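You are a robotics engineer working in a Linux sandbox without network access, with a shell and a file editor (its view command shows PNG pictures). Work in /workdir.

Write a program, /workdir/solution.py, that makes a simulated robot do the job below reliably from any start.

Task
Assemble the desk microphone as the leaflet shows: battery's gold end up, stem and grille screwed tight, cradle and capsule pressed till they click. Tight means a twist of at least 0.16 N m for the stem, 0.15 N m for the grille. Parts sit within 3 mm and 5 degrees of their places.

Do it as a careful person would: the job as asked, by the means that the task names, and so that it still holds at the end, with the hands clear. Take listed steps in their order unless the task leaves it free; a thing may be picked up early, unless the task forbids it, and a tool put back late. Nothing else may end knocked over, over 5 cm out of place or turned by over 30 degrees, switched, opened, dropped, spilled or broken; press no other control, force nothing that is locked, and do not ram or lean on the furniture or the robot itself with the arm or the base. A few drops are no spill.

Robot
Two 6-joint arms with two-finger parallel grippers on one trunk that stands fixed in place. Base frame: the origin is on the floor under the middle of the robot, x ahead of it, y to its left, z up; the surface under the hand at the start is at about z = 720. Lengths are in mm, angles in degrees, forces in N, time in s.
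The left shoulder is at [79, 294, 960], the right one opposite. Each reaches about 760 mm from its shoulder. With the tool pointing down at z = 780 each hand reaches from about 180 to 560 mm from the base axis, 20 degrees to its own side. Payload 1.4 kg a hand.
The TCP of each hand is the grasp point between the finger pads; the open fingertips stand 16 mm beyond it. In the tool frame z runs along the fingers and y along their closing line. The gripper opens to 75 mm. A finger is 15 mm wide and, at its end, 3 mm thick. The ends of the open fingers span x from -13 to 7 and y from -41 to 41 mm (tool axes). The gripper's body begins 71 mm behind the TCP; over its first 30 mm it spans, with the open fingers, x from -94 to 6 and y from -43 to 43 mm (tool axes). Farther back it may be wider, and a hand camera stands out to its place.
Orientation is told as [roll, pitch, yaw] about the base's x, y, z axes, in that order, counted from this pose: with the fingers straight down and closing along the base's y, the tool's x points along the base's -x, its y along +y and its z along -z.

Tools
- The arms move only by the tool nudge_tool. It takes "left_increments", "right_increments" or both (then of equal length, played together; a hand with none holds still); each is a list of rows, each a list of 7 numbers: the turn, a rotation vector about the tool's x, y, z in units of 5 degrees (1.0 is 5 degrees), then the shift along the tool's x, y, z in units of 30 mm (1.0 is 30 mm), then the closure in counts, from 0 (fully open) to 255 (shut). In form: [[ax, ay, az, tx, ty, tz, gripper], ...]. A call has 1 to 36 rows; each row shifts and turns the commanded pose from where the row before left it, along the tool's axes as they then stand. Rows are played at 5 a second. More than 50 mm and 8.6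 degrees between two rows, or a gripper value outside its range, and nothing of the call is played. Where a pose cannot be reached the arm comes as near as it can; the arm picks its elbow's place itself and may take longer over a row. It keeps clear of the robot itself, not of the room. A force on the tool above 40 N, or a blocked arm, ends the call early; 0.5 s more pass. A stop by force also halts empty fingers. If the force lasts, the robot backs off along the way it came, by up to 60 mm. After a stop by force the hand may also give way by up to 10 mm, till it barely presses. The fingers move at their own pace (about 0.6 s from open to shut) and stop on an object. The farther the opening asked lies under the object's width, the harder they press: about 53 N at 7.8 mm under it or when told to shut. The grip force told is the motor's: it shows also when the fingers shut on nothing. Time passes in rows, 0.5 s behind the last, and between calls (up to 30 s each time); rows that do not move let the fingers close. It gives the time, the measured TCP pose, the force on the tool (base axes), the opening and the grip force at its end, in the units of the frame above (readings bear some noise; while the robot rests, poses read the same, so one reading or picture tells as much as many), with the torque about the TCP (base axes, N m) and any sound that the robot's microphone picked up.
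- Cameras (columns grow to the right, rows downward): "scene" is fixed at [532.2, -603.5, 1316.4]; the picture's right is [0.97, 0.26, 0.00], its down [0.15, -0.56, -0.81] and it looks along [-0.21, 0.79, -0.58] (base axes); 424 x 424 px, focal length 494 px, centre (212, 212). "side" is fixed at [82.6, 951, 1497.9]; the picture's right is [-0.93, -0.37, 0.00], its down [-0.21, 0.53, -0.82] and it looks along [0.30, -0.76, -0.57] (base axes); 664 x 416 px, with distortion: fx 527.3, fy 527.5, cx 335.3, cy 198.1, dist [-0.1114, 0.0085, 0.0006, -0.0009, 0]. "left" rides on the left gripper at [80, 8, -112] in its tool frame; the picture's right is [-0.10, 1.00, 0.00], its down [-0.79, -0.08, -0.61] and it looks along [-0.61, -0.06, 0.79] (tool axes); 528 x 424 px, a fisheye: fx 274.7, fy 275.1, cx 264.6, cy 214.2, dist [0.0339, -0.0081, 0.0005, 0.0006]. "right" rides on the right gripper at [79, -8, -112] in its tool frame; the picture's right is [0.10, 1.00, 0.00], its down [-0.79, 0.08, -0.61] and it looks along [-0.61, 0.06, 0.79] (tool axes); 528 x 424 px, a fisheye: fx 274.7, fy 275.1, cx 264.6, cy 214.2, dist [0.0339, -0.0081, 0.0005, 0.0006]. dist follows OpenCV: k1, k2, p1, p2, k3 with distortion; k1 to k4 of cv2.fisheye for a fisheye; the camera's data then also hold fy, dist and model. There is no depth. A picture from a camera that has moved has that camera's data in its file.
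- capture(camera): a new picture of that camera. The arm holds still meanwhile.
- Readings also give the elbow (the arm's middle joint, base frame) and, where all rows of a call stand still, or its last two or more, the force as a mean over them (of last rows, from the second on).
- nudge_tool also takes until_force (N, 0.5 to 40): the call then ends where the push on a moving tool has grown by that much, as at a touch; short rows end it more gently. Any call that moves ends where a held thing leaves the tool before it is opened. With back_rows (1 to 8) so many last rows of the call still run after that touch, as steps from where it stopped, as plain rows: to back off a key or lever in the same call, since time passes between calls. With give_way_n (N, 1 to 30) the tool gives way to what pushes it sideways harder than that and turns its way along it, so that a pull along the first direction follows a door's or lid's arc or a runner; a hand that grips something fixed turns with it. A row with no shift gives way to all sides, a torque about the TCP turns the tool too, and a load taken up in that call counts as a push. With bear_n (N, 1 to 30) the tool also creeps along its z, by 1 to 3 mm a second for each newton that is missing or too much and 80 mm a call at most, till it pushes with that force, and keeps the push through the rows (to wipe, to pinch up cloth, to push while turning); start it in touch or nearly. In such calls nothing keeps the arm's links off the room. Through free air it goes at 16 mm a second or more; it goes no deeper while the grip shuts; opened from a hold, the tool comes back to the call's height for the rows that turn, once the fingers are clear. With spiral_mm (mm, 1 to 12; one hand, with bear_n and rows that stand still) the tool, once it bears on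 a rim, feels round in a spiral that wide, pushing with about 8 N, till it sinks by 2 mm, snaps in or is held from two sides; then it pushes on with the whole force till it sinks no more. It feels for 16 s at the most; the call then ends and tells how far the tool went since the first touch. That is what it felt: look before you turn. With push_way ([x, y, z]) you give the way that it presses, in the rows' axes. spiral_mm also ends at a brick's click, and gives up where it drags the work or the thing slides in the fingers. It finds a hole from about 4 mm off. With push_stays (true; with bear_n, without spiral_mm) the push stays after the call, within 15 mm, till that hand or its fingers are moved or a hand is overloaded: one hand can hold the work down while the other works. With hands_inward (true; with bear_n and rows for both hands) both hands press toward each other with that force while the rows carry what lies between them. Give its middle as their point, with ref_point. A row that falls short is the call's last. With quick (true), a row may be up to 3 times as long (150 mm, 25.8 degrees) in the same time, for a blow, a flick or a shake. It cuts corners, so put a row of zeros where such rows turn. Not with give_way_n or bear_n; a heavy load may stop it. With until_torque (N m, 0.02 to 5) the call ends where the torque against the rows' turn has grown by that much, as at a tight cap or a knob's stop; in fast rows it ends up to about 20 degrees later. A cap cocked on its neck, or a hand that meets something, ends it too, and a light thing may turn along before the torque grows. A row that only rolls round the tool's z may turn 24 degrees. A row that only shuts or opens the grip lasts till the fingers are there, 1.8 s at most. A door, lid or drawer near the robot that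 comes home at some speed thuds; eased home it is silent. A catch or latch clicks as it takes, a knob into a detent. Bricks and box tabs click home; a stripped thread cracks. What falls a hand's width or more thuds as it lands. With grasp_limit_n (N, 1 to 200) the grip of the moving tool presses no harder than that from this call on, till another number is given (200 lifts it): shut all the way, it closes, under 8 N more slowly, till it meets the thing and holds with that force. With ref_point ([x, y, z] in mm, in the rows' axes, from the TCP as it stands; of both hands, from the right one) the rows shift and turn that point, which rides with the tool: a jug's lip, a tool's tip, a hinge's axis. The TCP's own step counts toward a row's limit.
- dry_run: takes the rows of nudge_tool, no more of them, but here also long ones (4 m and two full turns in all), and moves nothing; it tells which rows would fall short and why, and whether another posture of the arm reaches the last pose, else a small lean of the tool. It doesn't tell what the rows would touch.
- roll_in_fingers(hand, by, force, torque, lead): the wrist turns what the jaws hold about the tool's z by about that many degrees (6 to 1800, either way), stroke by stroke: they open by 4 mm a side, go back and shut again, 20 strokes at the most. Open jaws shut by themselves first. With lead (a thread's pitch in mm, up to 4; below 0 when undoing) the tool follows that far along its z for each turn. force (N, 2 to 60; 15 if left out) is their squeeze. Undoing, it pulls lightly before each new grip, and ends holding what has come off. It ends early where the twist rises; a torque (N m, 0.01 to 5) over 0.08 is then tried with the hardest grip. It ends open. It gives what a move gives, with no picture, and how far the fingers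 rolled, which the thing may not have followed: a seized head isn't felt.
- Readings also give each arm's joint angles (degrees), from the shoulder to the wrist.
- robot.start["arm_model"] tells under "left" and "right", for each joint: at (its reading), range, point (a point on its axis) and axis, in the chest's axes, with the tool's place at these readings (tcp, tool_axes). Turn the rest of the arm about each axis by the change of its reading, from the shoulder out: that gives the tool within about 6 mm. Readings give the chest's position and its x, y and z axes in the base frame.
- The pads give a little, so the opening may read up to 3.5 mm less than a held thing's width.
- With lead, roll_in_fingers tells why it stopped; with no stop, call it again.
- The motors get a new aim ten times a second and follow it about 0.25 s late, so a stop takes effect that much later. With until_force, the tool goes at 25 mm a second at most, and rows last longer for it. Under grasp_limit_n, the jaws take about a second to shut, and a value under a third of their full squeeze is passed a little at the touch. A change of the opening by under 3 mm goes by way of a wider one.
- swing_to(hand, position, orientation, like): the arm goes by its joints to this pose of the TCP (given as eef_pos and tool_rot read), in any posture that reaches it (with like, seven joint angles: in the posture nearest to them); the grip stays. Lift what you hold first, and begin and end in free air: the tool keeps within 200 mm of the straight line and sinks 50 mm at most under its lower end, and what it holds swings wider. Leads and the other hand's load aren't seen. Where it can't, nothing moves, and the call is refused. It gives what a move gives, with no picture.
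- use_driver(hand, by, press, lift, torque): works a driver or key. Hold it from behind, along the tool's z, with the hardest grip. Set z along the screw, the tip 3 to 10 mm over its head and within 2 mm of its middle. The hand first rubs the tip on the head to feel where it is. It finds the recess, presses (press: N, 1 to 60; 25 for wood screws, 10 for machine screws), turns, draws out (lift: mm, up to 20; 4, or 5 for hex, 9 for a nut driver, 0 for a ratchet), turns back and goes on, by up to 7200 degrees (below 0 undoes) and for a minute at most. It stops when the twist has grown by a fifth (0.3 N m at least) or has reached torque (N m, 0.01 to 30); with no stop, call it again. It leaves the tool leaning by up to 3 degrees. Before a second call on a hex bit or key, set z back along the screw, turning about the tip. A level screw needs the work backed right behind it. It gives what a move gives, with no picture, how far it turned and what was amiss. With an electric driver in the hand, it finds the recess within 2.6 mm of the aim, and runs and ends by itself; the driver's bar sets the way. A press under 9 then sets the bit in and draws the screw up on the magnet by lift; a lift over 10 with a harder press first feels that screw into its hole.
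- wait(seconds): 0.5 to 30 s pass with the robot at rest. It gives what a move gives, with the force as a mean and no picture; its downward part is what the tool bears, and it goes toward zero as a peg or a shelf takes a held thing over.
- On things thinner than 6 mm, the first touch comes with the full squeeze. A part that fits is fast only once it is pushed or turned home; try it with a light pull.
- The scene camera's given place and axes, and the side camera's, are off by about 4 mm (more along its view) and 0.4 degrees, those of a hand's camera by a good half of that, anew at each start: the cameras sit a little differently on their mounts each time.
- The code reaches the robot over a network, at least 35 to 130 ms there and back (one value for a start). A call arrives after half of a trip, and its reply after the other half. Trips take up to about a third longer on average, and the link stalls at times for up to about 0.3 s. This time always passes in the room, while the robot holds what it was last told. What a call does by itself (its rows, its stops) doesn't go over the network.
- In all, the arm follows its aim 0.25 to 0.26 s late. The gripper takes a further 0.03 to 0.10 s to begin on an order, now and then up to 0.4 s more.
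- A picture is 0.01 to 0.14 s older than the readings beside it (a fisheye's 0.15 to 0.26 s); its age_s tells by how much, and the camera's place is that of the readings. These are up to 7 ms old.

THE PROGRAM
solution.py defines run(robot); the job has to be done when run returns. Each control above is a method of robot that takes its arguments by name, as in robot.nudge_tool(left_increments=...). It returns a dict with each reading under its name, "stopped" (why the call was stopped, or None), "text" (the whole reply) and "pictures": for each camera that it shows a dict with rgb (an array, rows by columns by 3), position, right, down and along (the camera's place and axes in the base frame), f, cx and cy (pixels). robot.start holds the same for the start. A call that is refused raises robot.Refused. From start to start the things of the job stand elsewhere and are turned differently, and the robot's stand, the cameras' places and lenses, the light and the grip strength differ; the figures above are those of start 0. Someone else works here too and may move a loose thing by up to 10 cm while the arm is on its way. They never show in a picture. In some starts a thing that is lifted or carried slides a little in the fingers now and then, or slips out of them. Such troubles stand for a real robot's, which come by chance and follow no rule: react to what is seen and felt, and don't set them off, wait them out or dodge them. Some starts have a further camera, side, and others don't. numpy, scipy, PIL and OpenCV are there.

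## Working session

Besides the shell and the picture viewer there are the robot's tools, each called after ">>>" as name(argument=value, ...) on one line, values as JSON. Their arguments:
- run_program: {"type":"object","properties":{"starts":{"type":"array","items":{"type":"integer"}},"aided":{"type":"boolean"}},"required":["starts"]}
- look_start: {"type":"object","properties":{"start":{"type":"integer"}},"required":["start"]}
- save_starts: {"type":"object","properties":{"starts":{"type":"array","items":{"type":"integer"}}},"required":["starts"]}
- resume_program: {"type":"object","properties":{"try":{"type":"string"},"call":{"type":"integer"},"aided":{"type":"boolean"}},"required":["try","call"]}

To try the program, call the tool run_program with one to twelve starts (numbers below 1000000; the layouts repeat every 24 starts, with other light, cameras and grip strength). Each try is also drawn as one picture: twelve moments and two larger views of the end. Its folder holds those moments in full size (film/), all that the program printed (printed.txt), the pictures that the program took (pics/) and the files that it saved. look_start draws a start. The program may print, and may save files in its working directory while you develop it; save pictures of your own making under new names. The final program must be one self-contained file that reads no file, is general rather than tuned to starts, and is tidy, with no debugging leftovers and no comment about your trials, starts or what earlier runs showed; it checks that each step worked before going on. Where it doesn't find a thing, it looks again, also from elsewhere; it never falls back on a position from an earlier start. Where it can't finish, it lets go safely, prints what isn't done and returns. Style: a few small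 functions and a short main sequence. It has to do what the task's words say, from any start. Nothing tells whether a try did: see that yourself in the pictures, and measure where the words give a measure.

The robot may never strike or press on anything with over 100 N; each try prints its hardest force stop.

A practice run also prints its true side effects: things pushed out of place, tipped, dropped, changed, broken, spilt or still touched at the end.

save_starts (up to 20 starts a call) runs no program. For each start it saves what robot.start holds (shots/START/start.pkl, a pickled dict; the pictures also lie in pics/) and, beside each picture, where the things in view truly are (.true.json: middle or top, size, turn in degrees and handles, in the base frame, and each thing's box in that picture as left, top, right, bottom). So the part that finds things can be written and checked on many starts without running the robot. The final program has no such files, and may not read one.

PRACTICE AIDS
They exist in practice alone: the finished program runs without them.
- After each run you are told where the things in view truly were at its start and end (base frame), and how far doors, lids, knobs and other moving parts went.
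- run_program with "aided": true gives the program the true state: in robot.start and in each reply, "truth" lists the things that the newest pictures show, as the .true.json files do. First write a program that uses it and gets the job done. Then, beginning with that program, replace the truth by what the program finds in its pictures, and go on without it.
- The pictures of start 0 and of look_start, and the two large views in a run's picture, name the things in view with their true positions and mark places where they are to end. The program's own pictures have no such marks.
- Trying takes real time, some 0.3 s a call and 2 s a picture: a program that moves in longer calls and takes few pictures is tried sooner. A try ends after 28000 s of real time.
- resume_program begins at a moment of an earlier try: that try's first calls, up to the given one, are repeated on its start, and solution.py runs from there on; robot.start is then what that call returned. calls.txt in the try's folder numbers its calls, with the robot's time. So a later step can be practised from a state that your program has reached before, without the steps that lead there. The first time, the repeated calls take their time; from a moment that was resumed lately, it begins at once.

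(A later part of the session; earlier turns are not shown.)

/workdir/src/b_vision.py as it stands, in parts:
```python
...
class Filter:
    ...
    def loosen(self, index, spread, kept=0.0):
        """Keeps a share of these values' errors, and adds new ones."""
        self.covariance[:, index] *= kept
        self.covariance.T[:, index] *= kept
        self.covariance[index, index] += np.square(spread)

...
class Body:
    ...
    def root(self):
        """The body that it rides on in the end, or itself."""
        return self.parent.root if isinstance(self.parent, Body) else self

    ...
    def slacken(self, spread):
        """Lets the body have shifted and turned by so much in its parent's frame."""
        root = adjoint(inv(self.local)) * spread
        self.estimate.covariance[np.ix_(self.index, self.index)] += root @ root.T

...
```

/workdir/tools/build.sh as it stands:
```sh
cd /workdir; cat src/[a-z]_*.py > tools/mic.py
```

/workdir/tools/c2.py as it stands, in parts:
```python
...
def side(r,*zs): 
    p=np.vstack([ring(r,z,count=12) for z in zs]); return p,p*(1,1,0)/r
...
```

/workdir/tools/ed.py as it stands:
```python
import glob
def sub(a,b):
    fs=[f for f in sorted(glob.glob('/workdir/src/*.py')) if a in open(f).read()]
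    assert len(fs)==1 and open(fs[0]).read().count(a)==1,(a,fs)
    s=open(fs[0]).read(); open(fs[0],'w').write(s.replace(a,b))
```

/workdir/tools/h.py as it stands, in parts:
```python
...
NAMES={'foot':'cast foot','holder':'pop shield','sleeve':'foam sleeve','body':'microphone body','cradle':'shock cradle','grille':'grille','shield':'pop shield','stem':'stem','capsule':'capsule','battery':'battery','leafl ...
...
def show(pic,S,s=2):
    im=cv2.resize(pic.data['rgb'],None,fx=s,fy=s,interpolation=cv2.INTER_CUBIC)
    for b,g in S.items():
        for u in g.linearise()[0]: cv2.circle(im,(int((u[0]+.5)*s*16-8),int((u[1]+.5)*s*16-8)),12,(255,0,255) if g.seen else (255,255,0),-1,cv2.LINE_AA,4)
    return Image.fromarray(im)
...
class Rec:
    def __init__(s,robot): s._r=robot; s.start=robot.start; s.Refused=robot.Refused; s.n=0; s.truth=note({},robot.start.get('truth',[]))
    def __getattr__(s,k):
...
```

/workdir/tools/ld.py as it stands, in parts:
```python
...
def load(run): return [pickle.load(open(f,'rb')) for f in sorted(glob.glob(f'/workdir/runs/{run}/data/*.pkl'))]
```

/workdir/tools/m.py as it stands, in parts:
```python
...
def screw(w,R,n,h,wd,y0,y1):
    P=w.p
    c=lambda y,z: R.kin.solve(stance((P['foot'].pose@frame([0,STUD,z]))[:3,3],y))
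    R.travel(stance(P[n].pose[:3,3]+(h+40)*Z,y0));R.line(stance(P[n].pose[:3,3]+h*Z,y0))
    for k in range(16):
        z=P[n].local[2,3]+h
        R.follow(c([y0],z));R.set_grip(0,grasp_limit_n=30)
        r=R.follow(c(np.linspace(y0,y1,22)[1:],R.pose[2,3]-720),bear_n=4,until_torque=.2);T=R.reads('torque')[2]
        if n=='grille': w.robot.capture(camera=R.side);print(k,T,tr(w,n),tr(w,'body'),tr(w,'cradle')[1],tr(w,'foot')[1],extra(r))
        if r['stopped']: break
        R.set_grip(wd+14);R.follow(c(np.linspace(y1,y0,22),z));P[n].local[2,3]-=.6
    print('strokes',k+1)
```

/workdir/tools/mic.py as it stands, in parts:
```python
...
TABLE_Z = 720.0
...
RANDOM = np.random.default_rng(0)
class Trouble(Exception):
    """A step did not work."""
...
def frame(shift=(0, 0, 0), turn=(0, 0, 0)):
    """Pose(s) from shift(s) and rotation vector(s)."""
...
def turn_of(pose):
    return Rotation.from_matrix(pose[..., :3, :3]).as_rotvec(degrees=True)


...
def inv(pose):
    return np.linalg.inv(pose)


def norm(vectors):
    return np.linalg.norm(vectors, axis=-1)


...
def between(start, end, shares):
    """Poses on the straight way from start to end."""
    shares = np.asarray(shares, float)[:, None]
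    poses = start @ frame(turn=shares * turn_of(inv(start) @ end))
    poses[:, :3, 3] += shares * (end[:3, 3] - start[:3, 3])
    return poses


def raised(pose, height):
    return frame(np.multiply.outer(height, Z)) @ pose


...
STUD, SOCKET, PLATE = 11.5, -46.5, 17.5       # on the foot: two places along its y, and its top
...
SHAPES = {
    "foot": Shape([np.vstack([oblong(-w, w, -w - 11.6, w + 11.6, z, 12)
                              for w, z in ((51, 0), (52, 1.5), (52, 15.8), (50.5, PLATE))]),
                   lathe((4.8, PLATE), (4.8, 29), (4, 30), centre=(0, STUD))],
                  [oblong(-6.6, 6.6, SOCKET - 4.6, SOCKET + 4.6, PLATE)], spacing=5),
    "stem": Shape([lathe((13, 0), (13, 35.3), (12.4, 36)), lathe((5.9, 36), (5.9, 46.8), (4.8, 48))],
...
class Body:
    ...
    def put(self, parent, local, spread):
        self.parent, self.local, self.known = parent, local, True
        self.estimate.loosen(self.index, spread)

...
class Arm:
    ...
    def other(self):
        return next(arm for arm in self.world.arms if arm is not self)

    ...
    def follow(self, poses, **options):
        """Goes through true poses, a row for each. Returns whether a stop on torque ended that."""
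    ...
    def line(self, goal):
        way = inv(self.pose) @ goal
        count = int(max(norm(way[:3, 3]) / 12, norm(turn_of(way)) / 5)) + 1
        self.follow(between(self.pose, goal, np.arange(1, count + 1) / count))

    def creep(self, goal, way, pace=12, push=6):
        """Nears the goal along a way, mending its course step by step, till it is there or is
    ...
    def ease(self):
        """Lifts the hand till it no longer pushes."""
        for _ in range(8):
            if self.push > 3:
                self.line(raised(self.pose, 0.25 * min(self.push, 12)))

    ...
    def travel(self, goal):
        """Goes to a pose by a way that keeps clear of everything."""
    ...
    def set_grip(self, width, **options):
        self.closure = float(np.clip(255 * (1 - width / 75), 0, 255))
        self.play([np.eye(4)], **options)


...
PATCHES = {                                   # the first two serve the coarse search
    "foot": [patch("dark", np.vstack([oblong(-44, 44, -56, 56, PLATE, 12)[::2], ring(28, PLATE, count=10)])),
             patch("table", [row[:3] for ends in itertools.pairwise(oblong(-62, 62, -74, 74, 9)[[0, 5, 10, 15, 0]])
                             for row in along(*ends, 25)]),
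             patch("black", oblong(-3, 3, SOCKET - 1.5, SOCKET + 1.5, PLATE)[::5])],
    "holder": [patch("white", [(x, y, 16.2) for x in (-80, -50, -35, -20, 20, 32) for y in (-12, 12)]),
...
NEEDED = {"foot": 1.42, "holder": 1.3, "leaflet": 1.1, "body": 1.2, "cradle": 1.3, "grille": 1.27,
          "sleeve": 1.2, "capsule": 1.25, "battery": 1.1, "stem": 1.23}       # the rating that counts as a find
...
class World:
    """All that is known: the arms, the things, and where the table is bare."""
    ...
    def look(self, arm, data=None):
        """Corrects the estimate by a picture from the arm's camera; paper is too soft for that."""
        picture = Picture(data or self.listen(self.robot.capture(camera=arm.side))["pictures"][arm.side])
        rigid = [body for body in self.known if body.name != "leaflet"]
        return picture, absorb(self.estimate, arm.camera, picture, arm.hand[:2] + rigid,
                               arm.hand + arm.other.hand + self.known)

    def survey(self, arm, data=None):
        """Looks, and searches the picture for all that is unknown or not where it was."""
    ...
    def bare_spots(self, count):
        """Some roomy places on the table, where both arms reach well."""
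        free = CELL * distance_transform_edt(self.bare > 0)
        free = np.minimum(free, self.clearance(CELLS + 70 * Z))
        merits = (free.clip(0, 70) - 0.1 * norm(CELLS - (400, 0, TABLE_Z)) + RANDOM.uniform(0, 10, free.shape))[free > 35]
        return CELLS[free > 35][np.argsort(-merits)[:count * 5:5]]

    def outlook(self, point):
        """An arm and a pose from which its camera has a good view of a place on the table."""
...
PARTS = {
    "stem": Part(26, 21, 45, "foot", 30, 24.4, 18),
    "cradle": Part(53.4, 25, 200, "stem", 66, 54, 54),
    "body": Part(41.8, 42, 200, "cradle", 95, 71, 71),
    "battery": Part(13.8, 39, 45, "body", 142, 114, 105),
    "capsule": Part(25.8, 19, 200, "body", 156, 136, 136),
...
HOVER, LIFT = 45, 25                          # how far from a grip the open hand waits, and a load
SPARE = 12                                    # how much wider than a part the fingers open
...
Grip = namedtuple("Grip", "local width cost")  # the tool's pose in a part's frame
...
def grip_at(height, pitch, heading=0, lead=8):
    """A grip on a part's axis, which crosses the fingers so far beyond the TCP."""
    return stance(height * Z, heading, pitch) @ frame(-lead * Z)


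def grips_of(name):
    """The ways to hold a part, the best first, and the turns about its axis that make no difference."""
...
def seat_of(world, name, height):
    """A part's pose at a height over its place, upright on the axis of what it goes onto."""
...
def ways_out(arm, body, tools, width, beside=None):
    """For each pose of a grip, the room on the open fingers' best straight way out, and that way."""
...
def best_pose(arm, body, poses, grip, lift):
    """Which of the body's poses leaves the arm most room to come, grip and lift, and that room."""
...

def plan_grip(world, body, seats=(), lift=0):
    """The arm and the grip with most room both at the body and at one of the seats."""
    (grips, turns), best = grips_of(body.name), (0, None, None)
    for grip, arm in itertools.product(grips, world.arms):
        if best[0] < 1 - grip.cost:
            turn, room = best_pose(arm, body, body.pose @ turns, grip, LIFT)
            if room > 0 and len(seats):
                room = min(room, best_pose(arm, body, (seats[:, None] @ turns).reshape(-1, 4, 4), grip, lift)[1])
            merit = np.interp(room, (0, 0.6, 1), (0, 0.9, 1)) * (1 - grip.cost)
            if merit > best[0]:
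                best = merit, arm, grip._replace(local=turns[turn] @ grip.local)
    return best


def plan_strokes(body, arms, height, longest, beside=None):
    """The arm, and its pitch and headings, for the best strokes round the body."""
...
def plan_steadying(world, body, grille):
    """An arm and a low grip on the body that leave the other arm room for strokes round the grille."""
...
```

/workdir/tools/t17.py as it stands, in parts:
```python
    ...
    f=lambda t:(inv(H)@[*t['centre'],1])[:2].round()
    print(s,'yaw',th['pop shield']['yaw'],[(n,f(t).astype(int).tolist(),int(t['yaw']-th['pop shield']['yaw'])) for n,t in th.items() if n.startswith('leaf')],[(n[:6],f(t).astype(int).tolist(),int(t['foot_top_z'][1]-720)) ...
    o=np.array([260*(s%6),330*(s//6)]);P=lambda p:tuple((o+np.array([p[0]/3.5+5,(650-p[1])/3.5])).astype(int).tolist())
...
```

```bash
cd /workdir; cat > src/h_job.py <<'EOF'


# ------------------------------------------------------------------------------- handling

LOOKOUTS = [np.array((x, y, TABLE_Z)) for x in (330, 470, 610) for y in (0, 220, -220)]
SLIDE = np.array([2.5, 0.2, 2.5, 0.3, 4, 0.3])  # how far a thing may have slid between the pads


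def height_of(body):
    return body.pose[2, 3] - TABLE_Z


def find(world, needed):
    """Looks round till all that matters is known, first where a lost thing last stood."""
    def missing():
        loose = [world.things[name] for name in PATCHES if name not in ("holder", "leaflet")]
        if world.things["shield"].root is not world.things["foot"]:
            loose += [world.things["holder"], world.things["leaflet"]]
        return [body for body in loose if not body.known]

    for sweep in range(2):
        for place in [body.pose[:3, 3] for body in missing() if body.pose[2, 3]] + LOOKOUTS:
            arm, pose = world.outlook(place) if missing() else (None, None)
            if arm:
                arm.other.travel(arm.other.rest)
                arm.travel(pose)
                world.survey(arm)
        lost = [body.name for body in (needed, needed.root, world.things["foot"]) if not body.known]
        if not lost:
            return
    raise Trouble(f"the {lost[0]} is nowhere to be seen")


def check_on(arm, body):
    """Looks whether the body is still where it was, and searches for all that isn't."""
    before = body.pose
    arm.world.survey(arm)
    if not body.root.known or norm(body.pose[:3, 3] - before[:3, 3]) > 15:
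        raise Trouble(f"the {body.root.name} isn't where it was")


def reach(arm, body, grip, beside=None):
    """Brings the open fingers round a body, correcting their way by pictures."""
    way = ways_out(arm, body, (body.pose @ grip.local)[None], grip.width, beside)[1][0]
    arm.set_grip(grip.width + SPARE)
    arm.travel(frame(HOVER * way) @ body.pose @ grip.local)
    check_on(arm, body)
    arm.grip, arm.retreat = grip, frame(HOVER * way) @ body.pose @ grip.local
    arm.creep(frame(16 * way) @ body.pose @ grip.local, -way, pace=20, near=8)
    if not getattr(arm.world.look(arm)[1].get(body), "seen", False):
        check_on(arm, body)
    arm.creep(body.pose @ grip.local, -way)
    if norm((inv(body.pose @ grip.local) @ arm.pose)[:3, 3]) > 4:
        raise Trouble(f"the fingers don't get round the {body.name}")


def shut(arm, squeeze):
    arm.set_grip(0, grasp_limit_n=squeeze)
    if not arm.gripping:
        raise Trouble("the fingers haven't got hold of it")


def take_hold(arm, body):
    """Grips the body, which then rides between the pads."""
    shut(arm, PARTS[body.name].squeeze)
    miss = inv(arm.pose) @ body.pose @ arm.grip.local
    body.put(arm.kin, frame(miss[:3, 3] * (1, 0, 1), turn_of(miss) * Y) @ inv(arm.grip.local), np.zeros(6))
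    body.slacken((0.8, 0.3, 0.6, 0.5, 0.5, 0.5))
    arm.held = body


def let_go(arm, parent, pose, spread):
    """Opens the fingers, leaving what they held at this pose on its parent."""
    arm.ease()
    way = ways_out(arm, arm.held, arm.pose[None], arm.grip.width)[1][0]
    arm.held.put(parent, inv(parent.pose) @ pose if parent else pose, spread)
    arm.held, arm.retreat = None, frame(HOVER * way) @ arm.pose
    withdraw(arm)


def withdraw(arm):
    """Takes the hand back to where it last waited; a load that has slipped out counts as lost."""
    if arm.held and not arm.gripping:
        arm.held.put(None, frame((*arm.pose[:2, 3], TABLE_Z)), np.zeros(6))
        arm.held.known, arm.held = False, None
    if arm.retreat is not None:
        goal, arm.retreat = arm.retreat, None
        if not arm.held:
            arm.ease()
            arm.set_grip(arm.grip.width + SPARE)
        arm.line(between(arm.pose, goal, [0.25])[0])
        arm.line(goal)


def pick(world, body):
    """Lifts a part with a grip that also suits its place. Returns the arm."""
    part = PARTS[body.name]
    _, arm, grip = plan_grip(world, body, seat_of(world, body.name, part.rest)[None], part.entry - part.rest + LIFT)
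    if arm is None:
        raise Trouble(f"there is no room to take the {body.name} to its place")
    arm.other.travel(arm.other.rest)
    reach(arm, body, grip)
    take_hold(arm, body)
    arm.retreat = raised(arm.pose, LIFT)
    withdraw(arm)
    if not arm.held:
        raise Trouble("it slipped out")
    world.look(arm)
    return arm


def place(world, arm):
    """Carries the held part over its place, lowers it onto its mate and lets go."""
    body, foot = arm.held, world.things["foot"]
    part, turns = PARTS[body.name], grips_of(body.name)[1]
    mate, grip = world.things[part.mate], arm.grip._replace(local=inv(body.local))
    turn, room = best_pose(arm, body, seat_of(world, body.name, part.rest) @ turns, grip, part.entry - part.rest + LIFT)
    if room <= 0:
        set_down(world, arm)
        raise Trouble("this grip doesn't suit its place")
    aside = frame(RANDOM.normal(0, 0.4 * min(body.tries, 2), 3) * (1, 1, 0))

    def tool_at(height):
        return aside @ seat_of(world, body.name, height) @ turns[turn] @ inv(body.local)

    arm.other.travel(arm.other.rest)
    arm.travel(tool_at(part.entry + LIFT))
    body.slacken(SLIDE)
    check_on(arm, mate)
    arm.retreat = tool_at(part.entry + LIFT)
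    for above in (14, 6):
        arm.creep(tool_at(part.entry + above), -Z, near=2)
        body.slacken(SLIDE / 4)
        world.look(arm)
    body.tries += 1
    lower(arm, tool_at(part.rest - 2), part)
    foot.slacken_own((1, 1, 0, 0, 0, 1))
    if height_of(body) > part.entry - 0.4 * (part.entry - part.rest):
        raise Trouble("it doesn't go in")
    drop = max(height_of(body) - part.rest, 0) / 2 + (part.rest - part.seat) * (body.name == "battery")
    let_go(arm, mate, seat_of(world, body.name, max(height_of(body), part.rest) - drop) @ turns[turn],
           (0.3, 0.3, 1.5 + drop / 2, 0.5, 0.5, 0))
    world.look(arm)


def lower(arm, goal, part):
    """Pushes down toward a goal, harder and harder once the part has entered its mate."""
    for push in (6, 11, 16):
        arm.creep(goal, -Z, pace=6, push=push)
        if arm.pose[2, 3] - goal[2, 3] > part.entry - part.rest - 2:
            break


def set_down(world, arm):
    """Stands the held part on a bare spot, or the shield back in its holder."""
    body, holder = arm.held, world.things["holder"]
    spots = frame(world.bare_spots(6)) if body.name != "shield" else holder.pose[None] @ frame(4 * Z)
    poses = (spots[:, None] @ grips_of(body.name)[1]).reshape(-1, 4, 4)
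    index, room = best_pose(arm, body, poses, arm.grip._replace(local=inv(body.local)), LIFT) if len(poses) else (0, 0)
    if room <= 0:
        raise Trouble(f"there is no room to set the {body.name} down")
    arm.travel(raised(poses[index], LIFT) @ inv(body.local))
    body.slacken(SLIDE)
    world.look(arm)
    arm.creep(raised(poses[index], -3) @ inv(body.local), -Z)
    if body.name == "shield":
        let_go(arm, holder, poses[index], (0.5, 0.5, 0.3, 2.5, 2.5, 3))
    else:
        let_go(arm, None, poses[index], 2 * body.freedom)
    world.look(arm)


# ------------------------------------------------------------------------------ fastening

def press_home(world, body):
    """Presses a part that isn't yet down on its seat, or hasn't clicked where it should."""
    part = PARTS[body.name]

    def home():
        return height_of(body) < part.seat + 2 and (world.clicks or body.name not in ("cradle", "capsule"))

    if not home():
        _, arm, grip = plan_grip(world, body)
        if arm is None:
            raise Trouble("there is no room to press it")
        arm.other.travel(arm.other.rest)
        reach(arm, body, grip)
        shut(arm, part.squeeze)
        for push in (8, 16, 24):
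            arm.creep(raised(body.pose, part.seat - 4 - height_of(body)) @ grip.local, -Z, push=push)
        body.slacken_own((0.3, 0.3, height_of(body) - part.seat + 1, 0.5, 0.5, 0))
        withdraw(arm)
        world.look(arm)
        if not home():
            raise Trouble("it isn't home")


def stroke(arm, body, strokes, height, slow, press):
    """Grips, turns clockwise and opens. Returns the angle turned and whether the twist stopped it."""
    def tools(first, last, pace, level):
        headings = np.linspace(first, last, int(abs(last - first) / pace) + 2)[1:]
        return frame((*body.pose[:2, 3], level)) @ grip_at(0, strokes.pitch, headings)

    shut(arm, 200 if slow else 30)
    start = arm.pose
    last = max(strokes.last, strokes.first - 50) if slow else strokes.last
    level = (arm.pose @ frame(8 * Z))[2, 3]
    stopped = arm.follow(tools(strokes.first, last, 1.5 if slow else 6.5, level), bear_n=press,
                         push_way=(-arm.pose[2, :3]).tolist(), until_torque=0.35 if slow else 0.2)
    turned = -turn_of(arm.pose @ inv(start))[2]
    arm.ease()
    arm.set_grip(arm.grip.width + SPARE)
    body.root.slacken_own((0.7, 0.7, 0, 0, 0, 1))
    body.slacken_own((0.1, 0.1, 0.7, 0.2, 0.2, 0))
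    if not (slow and stopped):
        arm.follow(tools(strokes.first - turned, strokes.first, 7.5, body.pose[2, 3] + height))
    return turned, stopped


def screw(world, body, strokes, height, angle, beside=None):
    """Turns a part stroke by stroke, by an angle at most. Returns whether it has come tight."""
    arm, slow, tight = strokes.arm, beside is not None, False
    if arm is None:
        raise Trouble("there is no room to turn it")
    local = inv(body.pose) @ frame(body.pose[:3, 3]) @ grip_at(height, strokes.pitch, strokes.first)
    reach(arm, body, Grip(local, PARTS[body.name].width, 0), beside)
    while angle > 0 and not tight:
        turned, stopped = stroke(arm, body, strokes, height, slow, 14 if slow and not beside else 4)
        angle, tight, slow = angle - max(turned, 20), slow and stopped, stopped or beside is not None
        world.look(arm)
    arm.retreat = frame(HOVER * ways_out(arm, body, arm.pose[None], arm.grip.width, beside)[1][0]) @ arm.pose
    withdraw(arm)
    return tight


def screw_alone(world, body, angle):
    strokes = plan_strokes(body, world.arms, PARTS[body.name].grip + 2, 170)
    if strokes.arm:
        strokes.arm.other.travel(strokes.arm.other.rest)
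    return screw(world, body, strokes, PARTS[body.name].grip + 2, angle)


def screw_stem(world, stem):
    if not screw_alone(world, stem, 2600) or height_of(stem) > PARTS["stem"].seat + 2:
        raise Trouble("it hasn't come tight on its seat")


def screw_grille(world, grille):
    """Runs the grille down, and tightens it while the other hand keeps the body from turning."""
    body = world.things["body"]
    screw_alone(world, grille, 400 * (height_of(grille) - PARTS["grille"].seat))
    _, arm, grip, strokes = plan_steadying(world, body, grille)
    if arm is None:
        raise Trouble("there is no room for two hands")
    arm.other.travel(arm.other.rest)
    reach(arm, body, grip)
    shut(arm, 200)
    body.slacken_own((0.3, 0.3, 0.3, 1, 1, 0))
    tight = screw(world, grille, strokes, 33, 600, (arm.pose, arm.width))
    arm.other.travel(arm.other.rest)
    withdraw(arm)
    body.slacken_own((0.3, 0.3, 0.3, 1, 1, 0))
    world.look(arm)
    if not tight or height_of(grille) > PARTS["grille"].seat + 2:
        raise Trouble("it hasn't come tight on its seat")


# -------------------------------------------------------------------------------- the job

def fit(world, body):
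    """Puts a part in its place and fastens it, trying again from wherever a try has left it."""
    world.clicks = 0
    for _ in range(8):
        try:
            find(world, body)
            if body.root is not world.things["foot"]:
                place(world, next((arm for arm in world.arms if arm.held), None) or pick(world, body))
            return {"stem": screw_stem, "grille": screw_grille}.get(body.name, press_home)(world, body)
        except (Trouble, world.robot.Refused) as trouble:
            print(f"{body.name}: {trouble}")
            for arm in sorted(world.arms, key=lambda arm: -arm.pose[2, 3]):
                withdraw(arm)
    raise Trouble(f"the {body.name} can't be fitted")


def clear_hands(world):
    """Sets down what is still held and takes both hands away."""
    for arm in world.arms:
        try:
            withdraw(arm)
            if arm.held:
                set_down(world, arm)
            arm.travel(arm.rest)
        except (Trouble, world.robot.Refused) as trouble:
            print(f"The {arm.side} hand stays where it is: {trouble}")


def run(robot):
    world, left = World(robot), list(PARTS)
    try:
        for arm in world.arms:
            world.survey(arm, robot.start["pictures"][arm.side])
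        while left:
            fit(world, world.things[left[0]])
            left.pop(0)
    except (Trouble, robot.Refused) as trouble:
        print(f"Stopped: {trouble}")
    clear_hands(world)
    print(f"Not done: {', '.join(left)}" if left else "The microphone is assembled.")
EOF
python - <<'EOF'
import sys; sys.path.insert(0,'tools')
from ed import sub
sub("self.parent, self.local, self.known, self.rated = None, np.eye(4), False, 0","self.parent, self.local, self.known, self.rated, self.tries = None, np.eye(4), False, 0, 0")
sub('''    def nudge(self, step):
        self.local =''','''    def slacken_own(self, spread):
        """Lets the body have shifted and turned by so much along its own axes."""
        self.estimate.loosen(self.index, spread, 1)

    def nudge(self, step):
        self.local =''')
sub('''    def take(self, reading):
        self.kin.take(reading)''','''    @property
    def gripping(self):
        return -5 < self.width - self.grip.width < 2.5

    def take(self, reading):
        self.kin.take(reading)''')
sub("def creep(self, goal, way, pace=12, push=6):","def creep(self, goal, way, pace=12, push=6, near=0.8):")
sub("if left < 0.8 or","if left < near or")
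EOF
cat > tools/dv.py <<'EOF'
# dev wrapper: logging and saved states round mic.run
from h import *
import traceback
VERB=int(os.environ.get('VERB',1))
def tr(w,n):
    t=w.robot.truth.get(NAMES[n])
    return None if t is None else np.array([*t['centre'][:2],t['foot_top_z'][0]-720,t['yaw'],t['tilt']])
def wrap(obj,name,before=None,after=None):
    f=getattr(obj,name)
    def g(*a,**k):
        if before: before(*a,**k)
        r=f(*a,**k)
        if after: after(r,*a,**k)
        return r
    setattr(obj,name,g)
N=[0]
def P(w,*a): print('%3d'%w.robot.n,*a,flush=True)
def hd(p):
    return 'p%.0f h%.0f'%(np.degrees(np.arcsin(-p[2,0])),np.degrees(np.arctan2(-p[0,1],p[1,1])))
def rel(w,n):
    "true and estimated offset of a part from its axis on the foot, in base axes"
    f,t=tr(w,'foot'),tr(w,n)
    if f is None or t is None: return ''
    F=frame([f[0],f[1],720],[0,0,f[3]]);b=w.things[n];y=SOCKET if n=='shield' else STUD
    c=w.robot.truth[NAMES[n]]['centre']
    e=b.pose@frame([0,0,b.shape.height/2]);E=(e-w.things['foot'].pose@frame([0,y,0]))[:3,3]
    return 'true %s z%.0f tilt%.0f yaw%.0f | est %s z%.1f tilt%.0f'%(np.array(c[:2])-(F@frame([0,y,0]))[:2,3],t[2],t[4],t[3],E[:2],height_of(b),np.degrees(np.arccos(min(1,b.pose[2,2]))))
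CUR=['stem']
def looked(r,w,arm,data=None):
    pic,S=r;N[0]+=1;show(pic,S).save('o%03d.jpg'%N[0],quality=88)
    n=CUR[0];b=w.things[n];s=S.get(b)
    t=tr(w,n);near=b.known and t is not None and norm((b.pose-w.things['foot'].pose)[:2,3])<60
    P(w,' look%d %s'%(N[0],arm.side[0]),'%s %.2f/%.2f%s'%(n[:4],s.score,s.quality,'' if s.seen else '!') if s else '-','miss:'+','.join(k.name[:4] for k,g in S.items() if not g.seen and k is not b),
      rel(w,n) if near else 'true %s est %s'%(t,b.pose[:3,3]-[0,0,720]) if b.known else '')
def save(w,tag):
    r=w.robot;w.robot=None
    pickle.dump((w,r.n,r.truth,N[0]),open('state_%s.pkl'%tag,'wb'));w.robot=r
def install():
    wrap(World,'look',after=looked)
    def log(w,body,present,best,pose,share):
        if body.name!='leaflet' and (body.known or best>NEEDED[body.name]): P(w,'  search',body.name,'known' if body.known else '','present %.2f share %.2f best %.2f'%(present,share,best),pose[:2,3] if pose is not None else '',tr(w,body.name))
    World.log=log
    def fit0(w,b): CUR[0]=b.name;save(w,b.name);P(w,'=====',b.name,'t=%.0f'%getattr(w.robot,'last',w.robot.start)['t'],'foot',tr(w,'foot'))
    wrap(mic,'fit',before=fit0)
    wrap(mic,'plan_grip',after=lambda r,w,b,*a:P(w,'plan %.2f'%r[0],r[1] and r[1].side,r[1] and hd(b.pose@r[2].local)+' z%.0f w%.0f'%(r[2].local[2,3],r[2].width)))
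    wrap(mic,'reach',after=lambda r,a,b,g,*k:P(a.world,'reached',a.side[0],hd(a.pose),(inv(b.pose@g.local)@a.pose)[:3,3],turn_of(inv(b.pose@g.local)@a.pose),'push %.1f'%a.push))
    def tk(r,a,b): P(a.world,'held w%.1f'%a.width)
    wrap(mic,'take_hold',after=tk)
    def scr(w,b,s,h,angle,beside=None): save(w,'screw_%s%d'%(b.name,beside is not None));P(w,'screw',s.arm and s.arm.side,'p%d %d..%d angle %.0f'%(s.pitch,s.first,s.last,angle))
    wrap(mic,'screw',before=scr)
    wrap(mic,'stroke',after=lambda r,a,b,s,h,slow,press:P(a.world,' stroke',slow*'slow','%.0f'%r[0],r[1]*'STOP',LAST[0],'foot',tr(a.world,'foot'),'body %s'%tr(a.world,'body')[3:] if b.name=='grille' else ''))
    def played(r,a,steps,**k):
        l=a.world.robot.last
        if 'until_torque' in k: LAST[0]='T%s F%s'%(np.array(l[a.side+'_torque'])*100,np.array(l[a.side+'_force']))
        if LOW[0]: LOW.append('%.1f/%.0f'%(height_of(a.held) if a.held else a.pose[2,3]-720,a.push))
    wrap(Arm,'play',after=played)
    def low0(*a): LOW[:]=[1]
    def low1(r,a,g,p): P(a.world,'lower',hd(a.pose),*LOW[1:],'off',(a.pose-g)[:2,3]);LOW[:]=[0]
    wrap(mic,'lower',low0,low1)
LAST=[''];LOW=[0]
def final(w):
    w.robot.capture(camera='scene')
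    for n in PARTS: print('END',n,rel(w,n))
    g,b,s,f=[tr(w,n) for n in('grille','body','stem','foot')]
    if all(x is not None for x in(g,b,s,f)): print('END grille-body %.0f stem-foot %.0f'%((g[3]-b[3])%360,(s[3]-f[3])%360))
def whole(robot):
    install();W=[];wrap(World,'__init__',after=lambda r,w,rb:W.append(w));t0=time.time()
    mic.run(Rec(robot))
    if W[0].robot.truth: final(W[0])
    print('calls',W[0].robot.n,'looks',N[0],'real %.0f'%(time.time()-t0))
def restore(robot,run,tag):
    import glob
    install();w,n,truth,N[0]=pickle.load(open(glob.glob('/workdir/runs/%s/state_%s.pkl'%(run,tag))[0],'rb'))
    w.robot=Rec(robot);w.robot.n=n;w.robot.truth=truth
    for b in w.things.values(): b.shape=SHAPES[b.name]
    return w
def go_on(robot,run,tag,upto=None):
    w=restore(robot,run,tag);names=list(PARTS);first=tag.replace('screw_','').rstrip('01')
    try:
        for n in names[names.index(first):names.index(upto)+1 if upto else None]: mic.fit(w,w.things[n])
    except Trouble as e: print('Stopped',e)
    clear_hands(w);final(w)
EOF
cat > solution.py <<'EOF'
import sys; sys.path.insert(0,'/workdir/tools')
import dv
def run(robot): dv.whole(robot)
EOF
sh tools/build.sh; python -c "
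import sys; sys.path.insert(0,'tools'); import dv"
```

```text
(no output)
```

>>> run_program(starts=[23,4], aided=true)

```text
start 23: the program crashed; ended at 0 s after 0 calls; force stops 0; side effects: none; picture: runs/031_start23/film.png
truly, at the start (base frame, mm): cast foot middle [367.0, 3.0, 735.0], turned 83.0 degrees; microphone body middle [319.0, 124.0, 755.0], turned -130.0 degrees; battery middle [298.0, -140.0, 745.0], turned -166.0 degrees; foam sleeve middle [250.0, -46.0, 736.0], turned 147.0 degrees; pop shield middle [400.0, 141.0, 812.0], turned -90.0 degrees; stem middle [253.0, -109.0, 744.0], turned -69.0 degrees; shock cradle middle [342.0, 223.0, 740.0], turned -11.0 degrees; capsule middle [478.0, 34.0, 736.0], turned 166.0 degrees; grille middle [370.0, -128.0, 743.0], turned 128.0 degrees; link plug middle [410.0, 315.0, 740.0], turned -90.0 degrees; leaflet middle [572.0, -52.0, 867.0], turned -91.0 degrees; camera bracket middle [300.0, 377.0, 725.0], turned -94.0 degrees; lock pin middle [414.0, 380.0, 727.0], turned -90.0 degrees; lock pin middle [414.0, 435.0, 727.0], turned -90.0 degrees; thumb nut middle [261.0, 510.0, 733.0], turned -90.0 degrees
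truly, at the end (base frame, mm): cast foot middle [367.0, 3.0, 735.0], turned 83.0 degrees; microphone body middle [319.0, 124.0, 755.0], turned -130.0 degrees; battery middle [298.0, -140.0, 745.0], turned -166.0 degrees; foam sleeve middle [250.0, -46.0, 736.0], turned 147.0 degrees; pop shield middle [400.0, 141.0, 812.0], turned -90.0 degrees; stem middle [253.0, -109.0, 744.0], turned -69.0 degrees; shock cradle middle [342.0, 223.0, 740.0], turned -11.0 degrees; capsule middle [478.0, 34.0, 736.0], turned 166.0 degrees; grille middle [370.0, -128.0, 743.0], turned 128.0 degrees; link plug middle [410.0, 315.0, 740.0], turned -90.0 degrees; leaflet middle [572.0, -52.0, 867.0], turned -91.0 degrees; camera bracket middle [300.0, 377.0, 725.0], turned -94.0 degrees; lock pin middle [414.0, 380.0, 727.0], turned -90.0 degrees; lock pin middle [414.0, 435.0, 727.0], turned -90.0 degrees; thumb nut middle [261.0, 510.0, 733.0], turned -90.0 degrees
  0  look1 l - miss: 
  0   search foot  present 0.00 share 1.00 best 1.74 [369.1  -8.7] [367.   3.   0.  83.   0.]
  0   search holder  present 0.00 share 1.00 best 1.60 [391.5 143.5] [400. 141.   4. -90.   0.]
  0   search cradle  present 0.00 share 1.00 best 1.47 [330.6 225.6] [342. 223.   0. -11.   0.]
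  0   search grille  present 0.00 share 1.00 best 1.38 [ 356.6 -125.6] [ 370. -128.    0.  128.    0.]
  0   search sleeve  present 0.00 share 1.00 best 1.63 [237.7 -45.5] [250. -46.   0. 147.   0.]
  0   search capsule  present 0.00 share 1.00 best 1.60 [467.3  30.3] [478.  34.   0. 166.   0.]
  0   search battery  present 0.00 share 1.00 best 1.40 [ 283.2 -137.1] [ 298. -140.    0. -166.    0.]
  0   search stem  present 0.00 share 1.00 best 1.45 [ 241.3 -107.1] [ 253. -109.    0.  -69.    0.]
  0  look2 r stem 0.65/0.76 miss: true [ 253. -109.    0.  -69.    0.] est [ 243.  -106.6    0. ]
  0   search body  present 0.00 share 1.00 best 1.50 [311.  126.3] [ 319.  124.    0. -130.    0.]
  0   search capsule known present 0.00 share 0.00 best 0.81 [179.6 -87.9] [478.  34.   0. 166.   0.]
Traceback (most recent call last):
  File "solution.py", line 3, in run
    def run(robot): dv.whole(robot)
                    ~~~~~~~~^^^^^^^
  File "/workdir/tools/dv.py", line 68, in whole
    mic.run(Rec(robot))
    ~~~~~~~^^^^^^^^^^^^
  File "/workdir/tools/mic.py", line 1389, in run
    fit(world, world.things[left[0]])
    ~~~^^^^^^^^^^^^^^^^^^^^^^^^^^^^^^
  File "/workdir/tools/dv.py", line 11, in g
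    if before: before(*a,**k)
               ~~~~~~^^^^^^^^
  File "/workdir/tools/dv.py", line 43, in fit0
    def fit0(w,b): CUR[0]=b.name;save(w,b.name);P(w,'=====',b.name,'t=%.0f'%getattr(w.robot,'last',w.robot.start)['t'],'foot',tr(w,'foot'))
                                                                            ~~~~~~~~~~~~~~~~~~~~~~~~~~~~~~~~~~~~~^^^^^
TypeError: 'function' object is not subscriptable

start 4: the program crashed; ended at 0 s after 0 calls; force stops 0; side effects: none; picture: runs/031_start4/film.png
truly, at the start (base frame, mm): cast foot middle [352.0, -30.0, 735.0], turned -29.0 degrees; microphone body middle [305.0, -222.0, 755.0], turned 81.0 degrees; battery middle [456.0, -8.0, 745.0], turned 108.0 degrees; foam sleeve middle [476.0, -273.0, 736.0], turned 2.0 degrees; pop shield middle [450.0, 91.0, 812.0], turned -90.0 degrees; stem middle [491.0, -60.0, 744.0], turned -70.0 degrees; shock cradle middle [321.0, 153.0, 740.0], turned -48.0 degrees; capsule middle [390.0, -240.0, 736.0], turned -17.0 degrees; grille middle [476.0, -125.0, 743.0], turned -2.0 degrees; link plug middle [460.0, 265.0, 740.0], turned -90.0 degrees; camera bracket middle [350.0, 327.0, 725.0], turned -94.0 degrees; lock pin middle [464.0, 330.0, 727.0], turned -90.0 degrees; leaflet middle [619.0, -40.0, 867.0], turned -90.0 degrees; lock pin middle [464.0, 385.0, 727.0], turned -90.0 degrees; thumb nut middle [311.0, 460.0, 733.0], turned -90.0 degrees
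truly, at the end (base frame, mm): cast foot middle [352.0, -30.0, 735.0], turned -29.0 degrees; microphone body middle [305.0, -222.0, 755.0], turned 81.0 degrees; battery middle [456.0, -8.0, 745.0], turned 108.0 degrees; foam sleeve middle [476.0, -273.0, 736.0], turned 2.0 degrees; pop shield middle [450.0, 91.0, 812.0], turned -90.0 degrees; stem middle [491.0, -60.0, 744.0], turned -70.0 degrees; shock cradle middle [321.0, 153.0, 740.0], turned -48.0 degrees; capsule middle [390.0, -240.0, 736.0], turned -17.0 degrees; grille middle [476.0, -125.0, 743.0], turned -2.0 degrees; link plug middle [460.0, 265.0, 740.0], turned -90.0 degrees; camera bracket middle [350.0, 327.0, 725.0], turned -94.0 degrees; lock pin middle [464.0, 330.0, 727.0], turned -90.0 degrees; leaflet middle [619.0, -40.0, 867.0], turned -90.0 degrees; lock pin middle [464.0, 385.0, 727.0], turned -90.0 degrees; thumb nut middle [311.0, 460.0, 733.0], turned -90.0 degrees
  0  look1 l - miss: 
  0   search foot  present 0.00 share 1.00 best 1.73 [360.2 -45.4] [352. -30.   0. -29.   0.]
  0   search holder  present 0.00 share 1.00 best 1.40 [446.5  90.2] [450.  91.   4. -90.   0.]
  0   search body  present 0.00 share 1.00 best 1.38 [ 314.  -223.5] [ 305. -222.    0.   81.    0.]
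  0   search cradle  present 0.00 share 1.00 best 1.50 [314.6 150.4] [321. 153.   0. -48.   0.]
  0   search grille  present 0.00 share 1.00 best 1.32 [ 480.1 -120.3] [ 476. -125.    0.   -2.    0.]
  0   search sleeve  present 0.00 share 1.00 best 1.55 [ 497.1 -284. ] [ 476. -273.    0.    2.    0.]
  0   search capsule  present 0.00 share 1.00 best 1.62 [ 403.1 -242.5] [ 390. -240.    0.  -17.    0.]
  0  look2 r - miss: 
  0   search holder known present 0.97 share 0.57 best 0.71 [517.  -98.3] [450.  91.   4. -90.   0.]
  0   search battery  present 0.00 share 1.00 best 1.38 [456.3  -2.8] [456.  -8.   0. 108.   0.]
  0   search stem  present 0.00 share 1.00 best 1.27 [494.1 -52.3] [491. -60.   0. -70.   0.]
Traceback (most recent call last):
  File "solution.py", line 3, in run
    def run(robot): dv.whole(robot)
                    ~~~~~~~~^^^^^^^
  File "/workdir/tools/dv.py", line 68, in whole
    mic.run(Rec(robot))
    ~~~~~~~^^^^^^^^^^^^
  File "/workdir/tools/mic.py", line 1389, in run
    fit(world, world.things[left[0]])
    ~~~^^^^^^^^^^^^^^^^^^^^^^^^^^^^^^
  File "/workdir/tools/dv.py", line 11, in g
    if before: before(*a,**k)
               ~~~~~~^^^^^^^^
  File "/workdir/tools/dv.py", line 43, in fit0
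    def fit0(w,b): CUR[0]=b.name;save(w,b.name);P(w,'=====',b.name,'t=%.0f'%getattr(w.robot,'last',w.robot.start)['t'],'foot',tr(w,'foot'))
                                                                            ~~~~~~~~~~~~~~~~~~~~~~~~~~~~~~~~~~~~~^^^^^
TypeError: 'function' object is not subscriptable
```

```bash
cd /workdir; python - <<'EOF'
s=open('tools/dv.py').read()
s=s.replace("getattr(w.robot,'last',w.robot.start)['t']","w.robot.last['t']")
s=s.replace("if body.name!='leaflet' and (body.known or best>NEEDED[body.name]):","if body.name!='leaflet' and (body.known and share>.7 or best>NEEDED[body.name]) and (w.robot.n or body.known):")
s=s.replace("def whole(robot):","""def logged(f):
    def g(*a,**k):
        out=sys.stdout;sys.stdout=open('log.txt','w',buffering=1)
        try: f(*a,**k)
        except Exception: traceback.print_exc(file=sys.stdout)
        sys.stdout=out
    return g
@logged
def whole(robot):""").replace("def go_on(","@logged\ndef go_on(")
open('tools/dv.py','w').write(s)
s=open('tools/h.py').read()
s=s.replace("s.n=0; s.truth","s.n=0; s.last=robot.start; s.truth")
open('tools/h.py','w').write(s)
EOF
```

```text
(no output)
```

>>> run_program(starts=[23,4], aided=true)

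```text
start 23: the program ran to its end; ended at 338 s after 246 calls; force stops 0; side effects: none; picture: runs/032_start23/film.png
truly, at the start (base frame, mm): cast foot middle [367.0, 3.0, 735.0], turned 83.0 degrees; microphone body middle [319.0, 124.0, 755.0], turned -130.0 degrees; battery middle [298.0, -140.0, 745.0], turned -166.0 degrees; foam sleeve middle [250.0, -46.0, 736.0], turned 147.0 degrees; pop shield middle [400.0, 141.0, 812.0], turned -90.0 degrees; stem middle [253.0, -109.0, 744.0], turned -69.0 degrees; shock cradle middle [342.0, 223.0, 740.0], turned -11.0 degrees; capsule middle [478.0, 34.0, 736.0], turned 166.0 degrees; grille middle [370.0, -128.0, 743.0], turned 128.0 degrees; link plug middle [410.0, 315.0, 740.0], turned -90.0 degrees; leaflet middle [572.0, -52.0, 867.0], turned -91.0 degrees; camera bracket middle [300.0, 377.0, 725.0], turned -94.0 degrees; lock pin middle [414.0, 380.0, 727.0], turned -90.0 degrees; lock pin middle [414.0, 435.0, 727.0], turned -90.0 degrees; thumb nut middle [261.0, 510.0, 733.0], turned -90.0 degrees
truly, at the end (base frame, mm): cast foot middle [365.0, 2.0, 735.0], turned 83.0 degrees; microphone body middle [319.0, 124.0, 755.0], turned -130.0 degrees; battery middle [298.0, -140.0, 745.0], turned -166.0 degrees; foam sleeve middle [250.0, -46.0, 736.0], turned 147.0 degrees; pop shield middle [400.0, 141.0, 812.0], turned -90.0 degrees; stem middle [354.0, 4.0, 762.0], turned -12.0 degrees; shock cradle middle [354.0, 4.0, 795.0], turned -98.0 degrees; capsule middle [478.0, 34.0, 736.0], turned 166.0 degrees; grille middle [370.0, -128.0, 743.0], turned 128.0 degrees; leaflet middle [572.0, -52.0, 867.0], turned -91.0 degrees; link plug middle [410.0, 315.0, 740.0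], turned -90.0 degrees; camera bracket middle [300.0, 377.0, 725.0], turned -94.0 degrees; lock pin middle [414.0, 380.0, 727.0], turned -90.0 degrees; lock pin middle [414.0, 435.0, 727.0], turned -90.0 degrees

start 4: the program ran to its end; ended at 29 s after 11 calls; force stops 0; side effects: none; picture: runs/032_start4/film.png
truly, at the start (base frame, mm): cast foot middle [352.0, -30.0, 735.0], turned -29.0 degrees; microphone body middle [305.0, -222.0, 755.0], turned 81.0 degrees; battery middle [456.0, -8.0, 745.0], turned 108.0 degrees; foam sleeve middle [476.0, -273.0, 736.0], turned 2.0 degrees; pop shield middle [450.0, 91.0, 812.0], turned -90.0 degrees; stem middle [491.0, -60.0, 744.0], turned -70.0 degrees; shock cradle middle [321.0, 153.0, 740.0], turned -48.0 degrees; capsule middle [390.0, -240.0, 736.0], turned -17.0 degrees; grille middle [476.0, -125.0, 743.0], turned -2.0 degrees; link plug middle [460.0, 265.0, 740.0], turned -90.0 degrees; camera bracket middle [350.0, 327.0, 725.0], turned -94.0 degrees; lock pin middle [464.0, 330.0, 727.0], turned -90.0 degrees; leaflet middle [619.0, -40.0, 867.0], turned -90.0 degrees; lock pin middle [464.0, 385.0, 727.0], turned -90.0 degrees; thumb nut middle [311.0, 460.0, 733.0], turned -90.0 degrees
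truly, at the end (base frame, mm): cast foot middle [352.0, -30.0, 735.0], turned -29.0 degrees; microphone body middle [305.0, -222.0, 755.0], turned 81.0 degrees; battery middle [456.0, -8.0, 745.0], turned 108.0 degrees; foam sleeve middle [476.0, -273.0, 736.0], turned 2.0 degrees; pop shield middle [450.0, 91.0, 812.0], turned -90.0 degrees; stem middle [491.0, -60.0, 744.0], turned -70.0 degrees; shock cradle middle [321.0, 153.0, 740.0], turned -48.0 degrees; capsule middle [390.0, -240.0, 736.0], turned -17.0 degrees; grille middle [476.0, -125.0, 743.0], turned -2.0 degrees; thumb nut middle [311.0, 460.0, 733.0], turned -90.0 degrees; camera bracket middle [350.0, 327.0, 725.0], turned -94.0 degrees; lock pin middle [464.0, 385.0, 727.0], turned -90.0 degrees; lock pin middle [464.0, 330.0, 727.0], turned -90.0 degrees; link plug middle [460.0, 265.0, 740.0], turned -90.0 degrees; spacer plate middle [321.0, 700.0, 726.0], turned -87.0 degrees; leaflet middle [619.0, 510.0, 867.0], turned -90.0 degrees
```

```bash
cd /workdir; cut -c1-170 runs/032_start23/log.txt | head -150
```

```text
  0  look1 l - miss: 
  0  look2 r stem 0.65/0.76 miss: true [ 253. -109.    0.  -69.    0.] est [ 243.  -106.6    0. ]
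  0 ===== stem t=0 foot [367.   3.   0.  83.   0.]
  0 plan 0.97 left p0 h-105 z29 w26
  4  look3 l stem 0.64/0.73 miss: true [ 253. -109.    0.  -69.    0.] est [ 243.1 -108.5    0. ]
  7  look4 l stem 0.66/0.73 miss: true [ 253. -109.    0.  -69.    0.] est [ 230.5 -108.7    0. ]
 11 reached l p-0 h-105 [ 0.6  0.  -0.2] [ 0.4  0.4 -0.3] push 0.4
 12 held w25.0
 15  look5 l stem 0.62/0.75 miss: true [ 252. -105.   22.  -69.    1.] est [ 226.  -105.2   21.9]
 18  look6 l stem 0.67/0.82 miss: true [ 2.4 -5.4] z62 tilt1 yaw-13 | est [ 1.9 -6. ] z63.5 tilt1
 22  look7 l stem 0.65/0.71 miss: true [0.4 2.6] z44 tilt0 yaw-13 | est [-0.   2.2] z45.1 tilt0
 26  look8 l stem 0.64/0.63 miss: true [2.4 1.6] z35 tilt1 yaw-13 | est [1.4 1.4] z36.5 tilt0
 43 lower p-1 h-48 30.2/0 27.5/0 25.7/1 25.4/1 25.0/3 25.0/4 24.6/5 24.8/3 24.2/7 24.2/8 24.1/8 23.9/9 23.8/10 23.6/10 23.3/11 23.6/10 23.0/13 off [-0.2  0.8]
 60  look9 l stem 0.77/0.84 miss: true [0.4 0.6] z24 tilt0 yaw-13 | est [-0.   0.3] z25.3 tilt0
 61 screw right p10 115..-55 angle 2600
 64  look10 r stem 0.62/0.72 miss: true [0.4 0.6] z24 tilt0 yaw-13 | est [ 0.  -0.1] z24.3 tilt0
 68  look11 r stem 0.62/0.67 miss: true [0.4 0.6] z24 tilt0 yaw-13 | est [-0.  -0.1] z24.3 tilt0
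 73 reached r p10 h115 [-0.1  1.9  2.3] [-0.1  0.1  0. ] push 1.6
 85  stroke  170  T[-15.   0.   7.] F[-1.7 -2.4  7.8] foot [367.   3.   0.  83.   0.] 
 86  look12 r stem 0.63/0.72 miss: true [0.4 0.6] z23 tilt0 yaw178 | est [-0.  -0.2] z23.8 tilt0
 96  stroke  169  T[-11.  -3.  12.] F[-4.4 -5.8  8. ] foot [367.   3.   0.  83.   0.] 
 97  look13 r stem 0.62/0.65 miss: true [0.4 0.6] z23 tilt0 yaw9 | est [-0.  -0.2] z23.1 tilt0
109  stroke  169  T[-5. 10. 10.] F[2.6 0.6 7. ] foot [367.   3.   0.  83.   0.] 
110  look14 r stem 0.61/0.68 miss: true [-0.6  0.6] z22 tilt0 yaw-159 | est [ 0.  -0.3] z22.3 tilt0
122  stroke  169  T[ 2. -2.  5.] F[ 0.9 -1.4  7.6] foot [366.   3.   0.  83.   0.] 
123  look15 r stem 0.61/0.67 miss: true [-0.6 -0.4] z21 tilt0 yaw31 | est [-0.  -0.3] z21.7 tilt0
134  stroke  169  T[-8. -5. 10.] F[-3.6 -4.7  7.9] foot [365.   3.   0.  83.   0.] 
135  look16 r stem 0.61/0.65 miss: true [ 0.4 -0.4] z21 tilt0 yaw-136 | est [ 0.  -0.3] z20.9 tilt0
147  stroke  169  T[-8. -5.  7.] F[-2.  -2.8  7.8] foot [365.   3.   0.  83.   0.] 
148  look17 r stem 0.63/0.72 miss: true [ 0.4 -0.4] z20 tilt0 yaw53 | est [ 0.  -0.3] z20.2 tilt0
160  stroke  169  T[-12.   3.   5.] F[-1.3 -1.4  6.6] foot [365.   3.   0.  83.   0.] 
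161  look18 r stem 0.62/0.66 miss: true [ 0.4 -0.4] z19 tilt0 yaw-117 | est [ 0.  -0.3] z19.5 tilt0
173  stroke  169  T[-3. -6. 10.] F[ 1.1 -0.3  8.5] foot [365.   3.   0.  83.   0.] 
174  look19 r stem 0.59/0.66 miss: true [ 0.4 -0.4] z19 tilt0 yaw74 | est [ 0.  -0.4] z18.8 tilt0
  [176] stopped in row 14 (right hand): the torque grew by the amount asked; the commanded pose is now the measured one
178  stroke  81 STOP T[ -3.  -2. -10.] F[-0.3  0.6 -0.2] foot [365.   3.   0.  83.   0.] 
179  look20 r stem 0.61/0.66 miss: true [-0.6 -0.4] z18 tilt0 yaw-1 | est [ 0.1 -0.4] z18.5 tilt0
  [181] stopped in row 11 (right hand): the torque grew by the amount asked; the commanded pose is now the measured one
182  stroke slow 12 STOP T[ 0.  3. 12.] F[1.6 0.1 0.6] foot [365.   2.   0.  83.   0.] 
183  look21 r stem 0.59/0.65 miss: true [0.4 0.6] z18 tilt0 yaw-12 | est [ 0.1 -0.4] z18.3 tilt0
186 ===== cradle t=273 foot [365.   2.   0.  83.   0.]
186 plan 0.97 left p0 h40 z33 w53
191  look22 l crad 0.72/0.68 miss: true [342. 223.   0. -11.   0.] est [303.  235.9   0. ]
194  look23 l crad 0.71/0.69 miss: true [342. 223.   0. -11.   0.] est [302.7 235.4   0. ]
199 reached l p-0 h40 [0.7 1.9 0.2] [-0.1  0.3 -0.1] push 2.0
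200 held w52.5
203  look24 l crad 0.70/0.76 miss: true [343. 223.  26. -11.   0.] est [303.2 236.2  25.6]
206  look25 l crad 0.69/0.66 miss: true [1.4 4.6] z93 tilt0 yaw-98 | est [1.9 4.3] z93.4 tilt1
210  look26 l crad 0.69/0.72 miss: true [-0.6  0.6] z80 tilt2 yaw-98 | est [-0.3 -0.2] z81.3 tilt0
214  look27 l crad 0.67/0.68 miss: true [-2.6  0.6] z69 tilt2 yaw-98 | est [-0.7  0.1] z72.6 tilt0
  [218] heard: snap
230 lower p-1 h-47 66.6/0 62.0/1 57.2/0 55.0/3 54.8/2 54.3/3 54.1/3 54.0/6 54.1/5 53.5/7 53.5/6 53.2/8 53.2/7 53.1/8 53.1/9 52.8/10 off [-0.4 -0.7]
  [243] left hand out of reach, approached as far as the arm can: row 1 (row 1: the arm can't take that pose from this posture; short by 0.0 mm and 4.0 degrees)
246  look28 l crad 0.57/0.50 miss: true [0.4 0.6] z54 tilt0 yaw-98 | est [-0.1 -0.2] z54.8 tilt1
Traceback (most recent call last):
  File "/workdir/tools/dv.py", line 69, in g
    try: f(*a,**k)
         ~^^^^^^^^
  File "/workdir/tools/dv.py", line 76, in whole
    mic.run(Rec(robot))
    ~~~~~~~^^^^^^^^^^^^
  File "/workdir/tools/mic.py", line 1389, in run
    fit(world, world.things[left[0]])
    ~~~^^^^^^^^^^^^^^^^^^^^^^^^^^^^^^
  File "/workdir/tools/dv.py", line 11, in g
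    if before: before(*a,**k)
               ~~~~~~^^^^^^^^
  File "/workdir/tools/dv.py", line 43, in fit0
    def fit0(w,b): CUR[0]=b.name;save(w,b.name);P(w,'=====',b.name,'t=%.0f'%w.robot.last['t'],'foot',tr(w,'foot'))
                                                                            ~~~~~~~~~~~~^^^^^
KeyError: 't'
```

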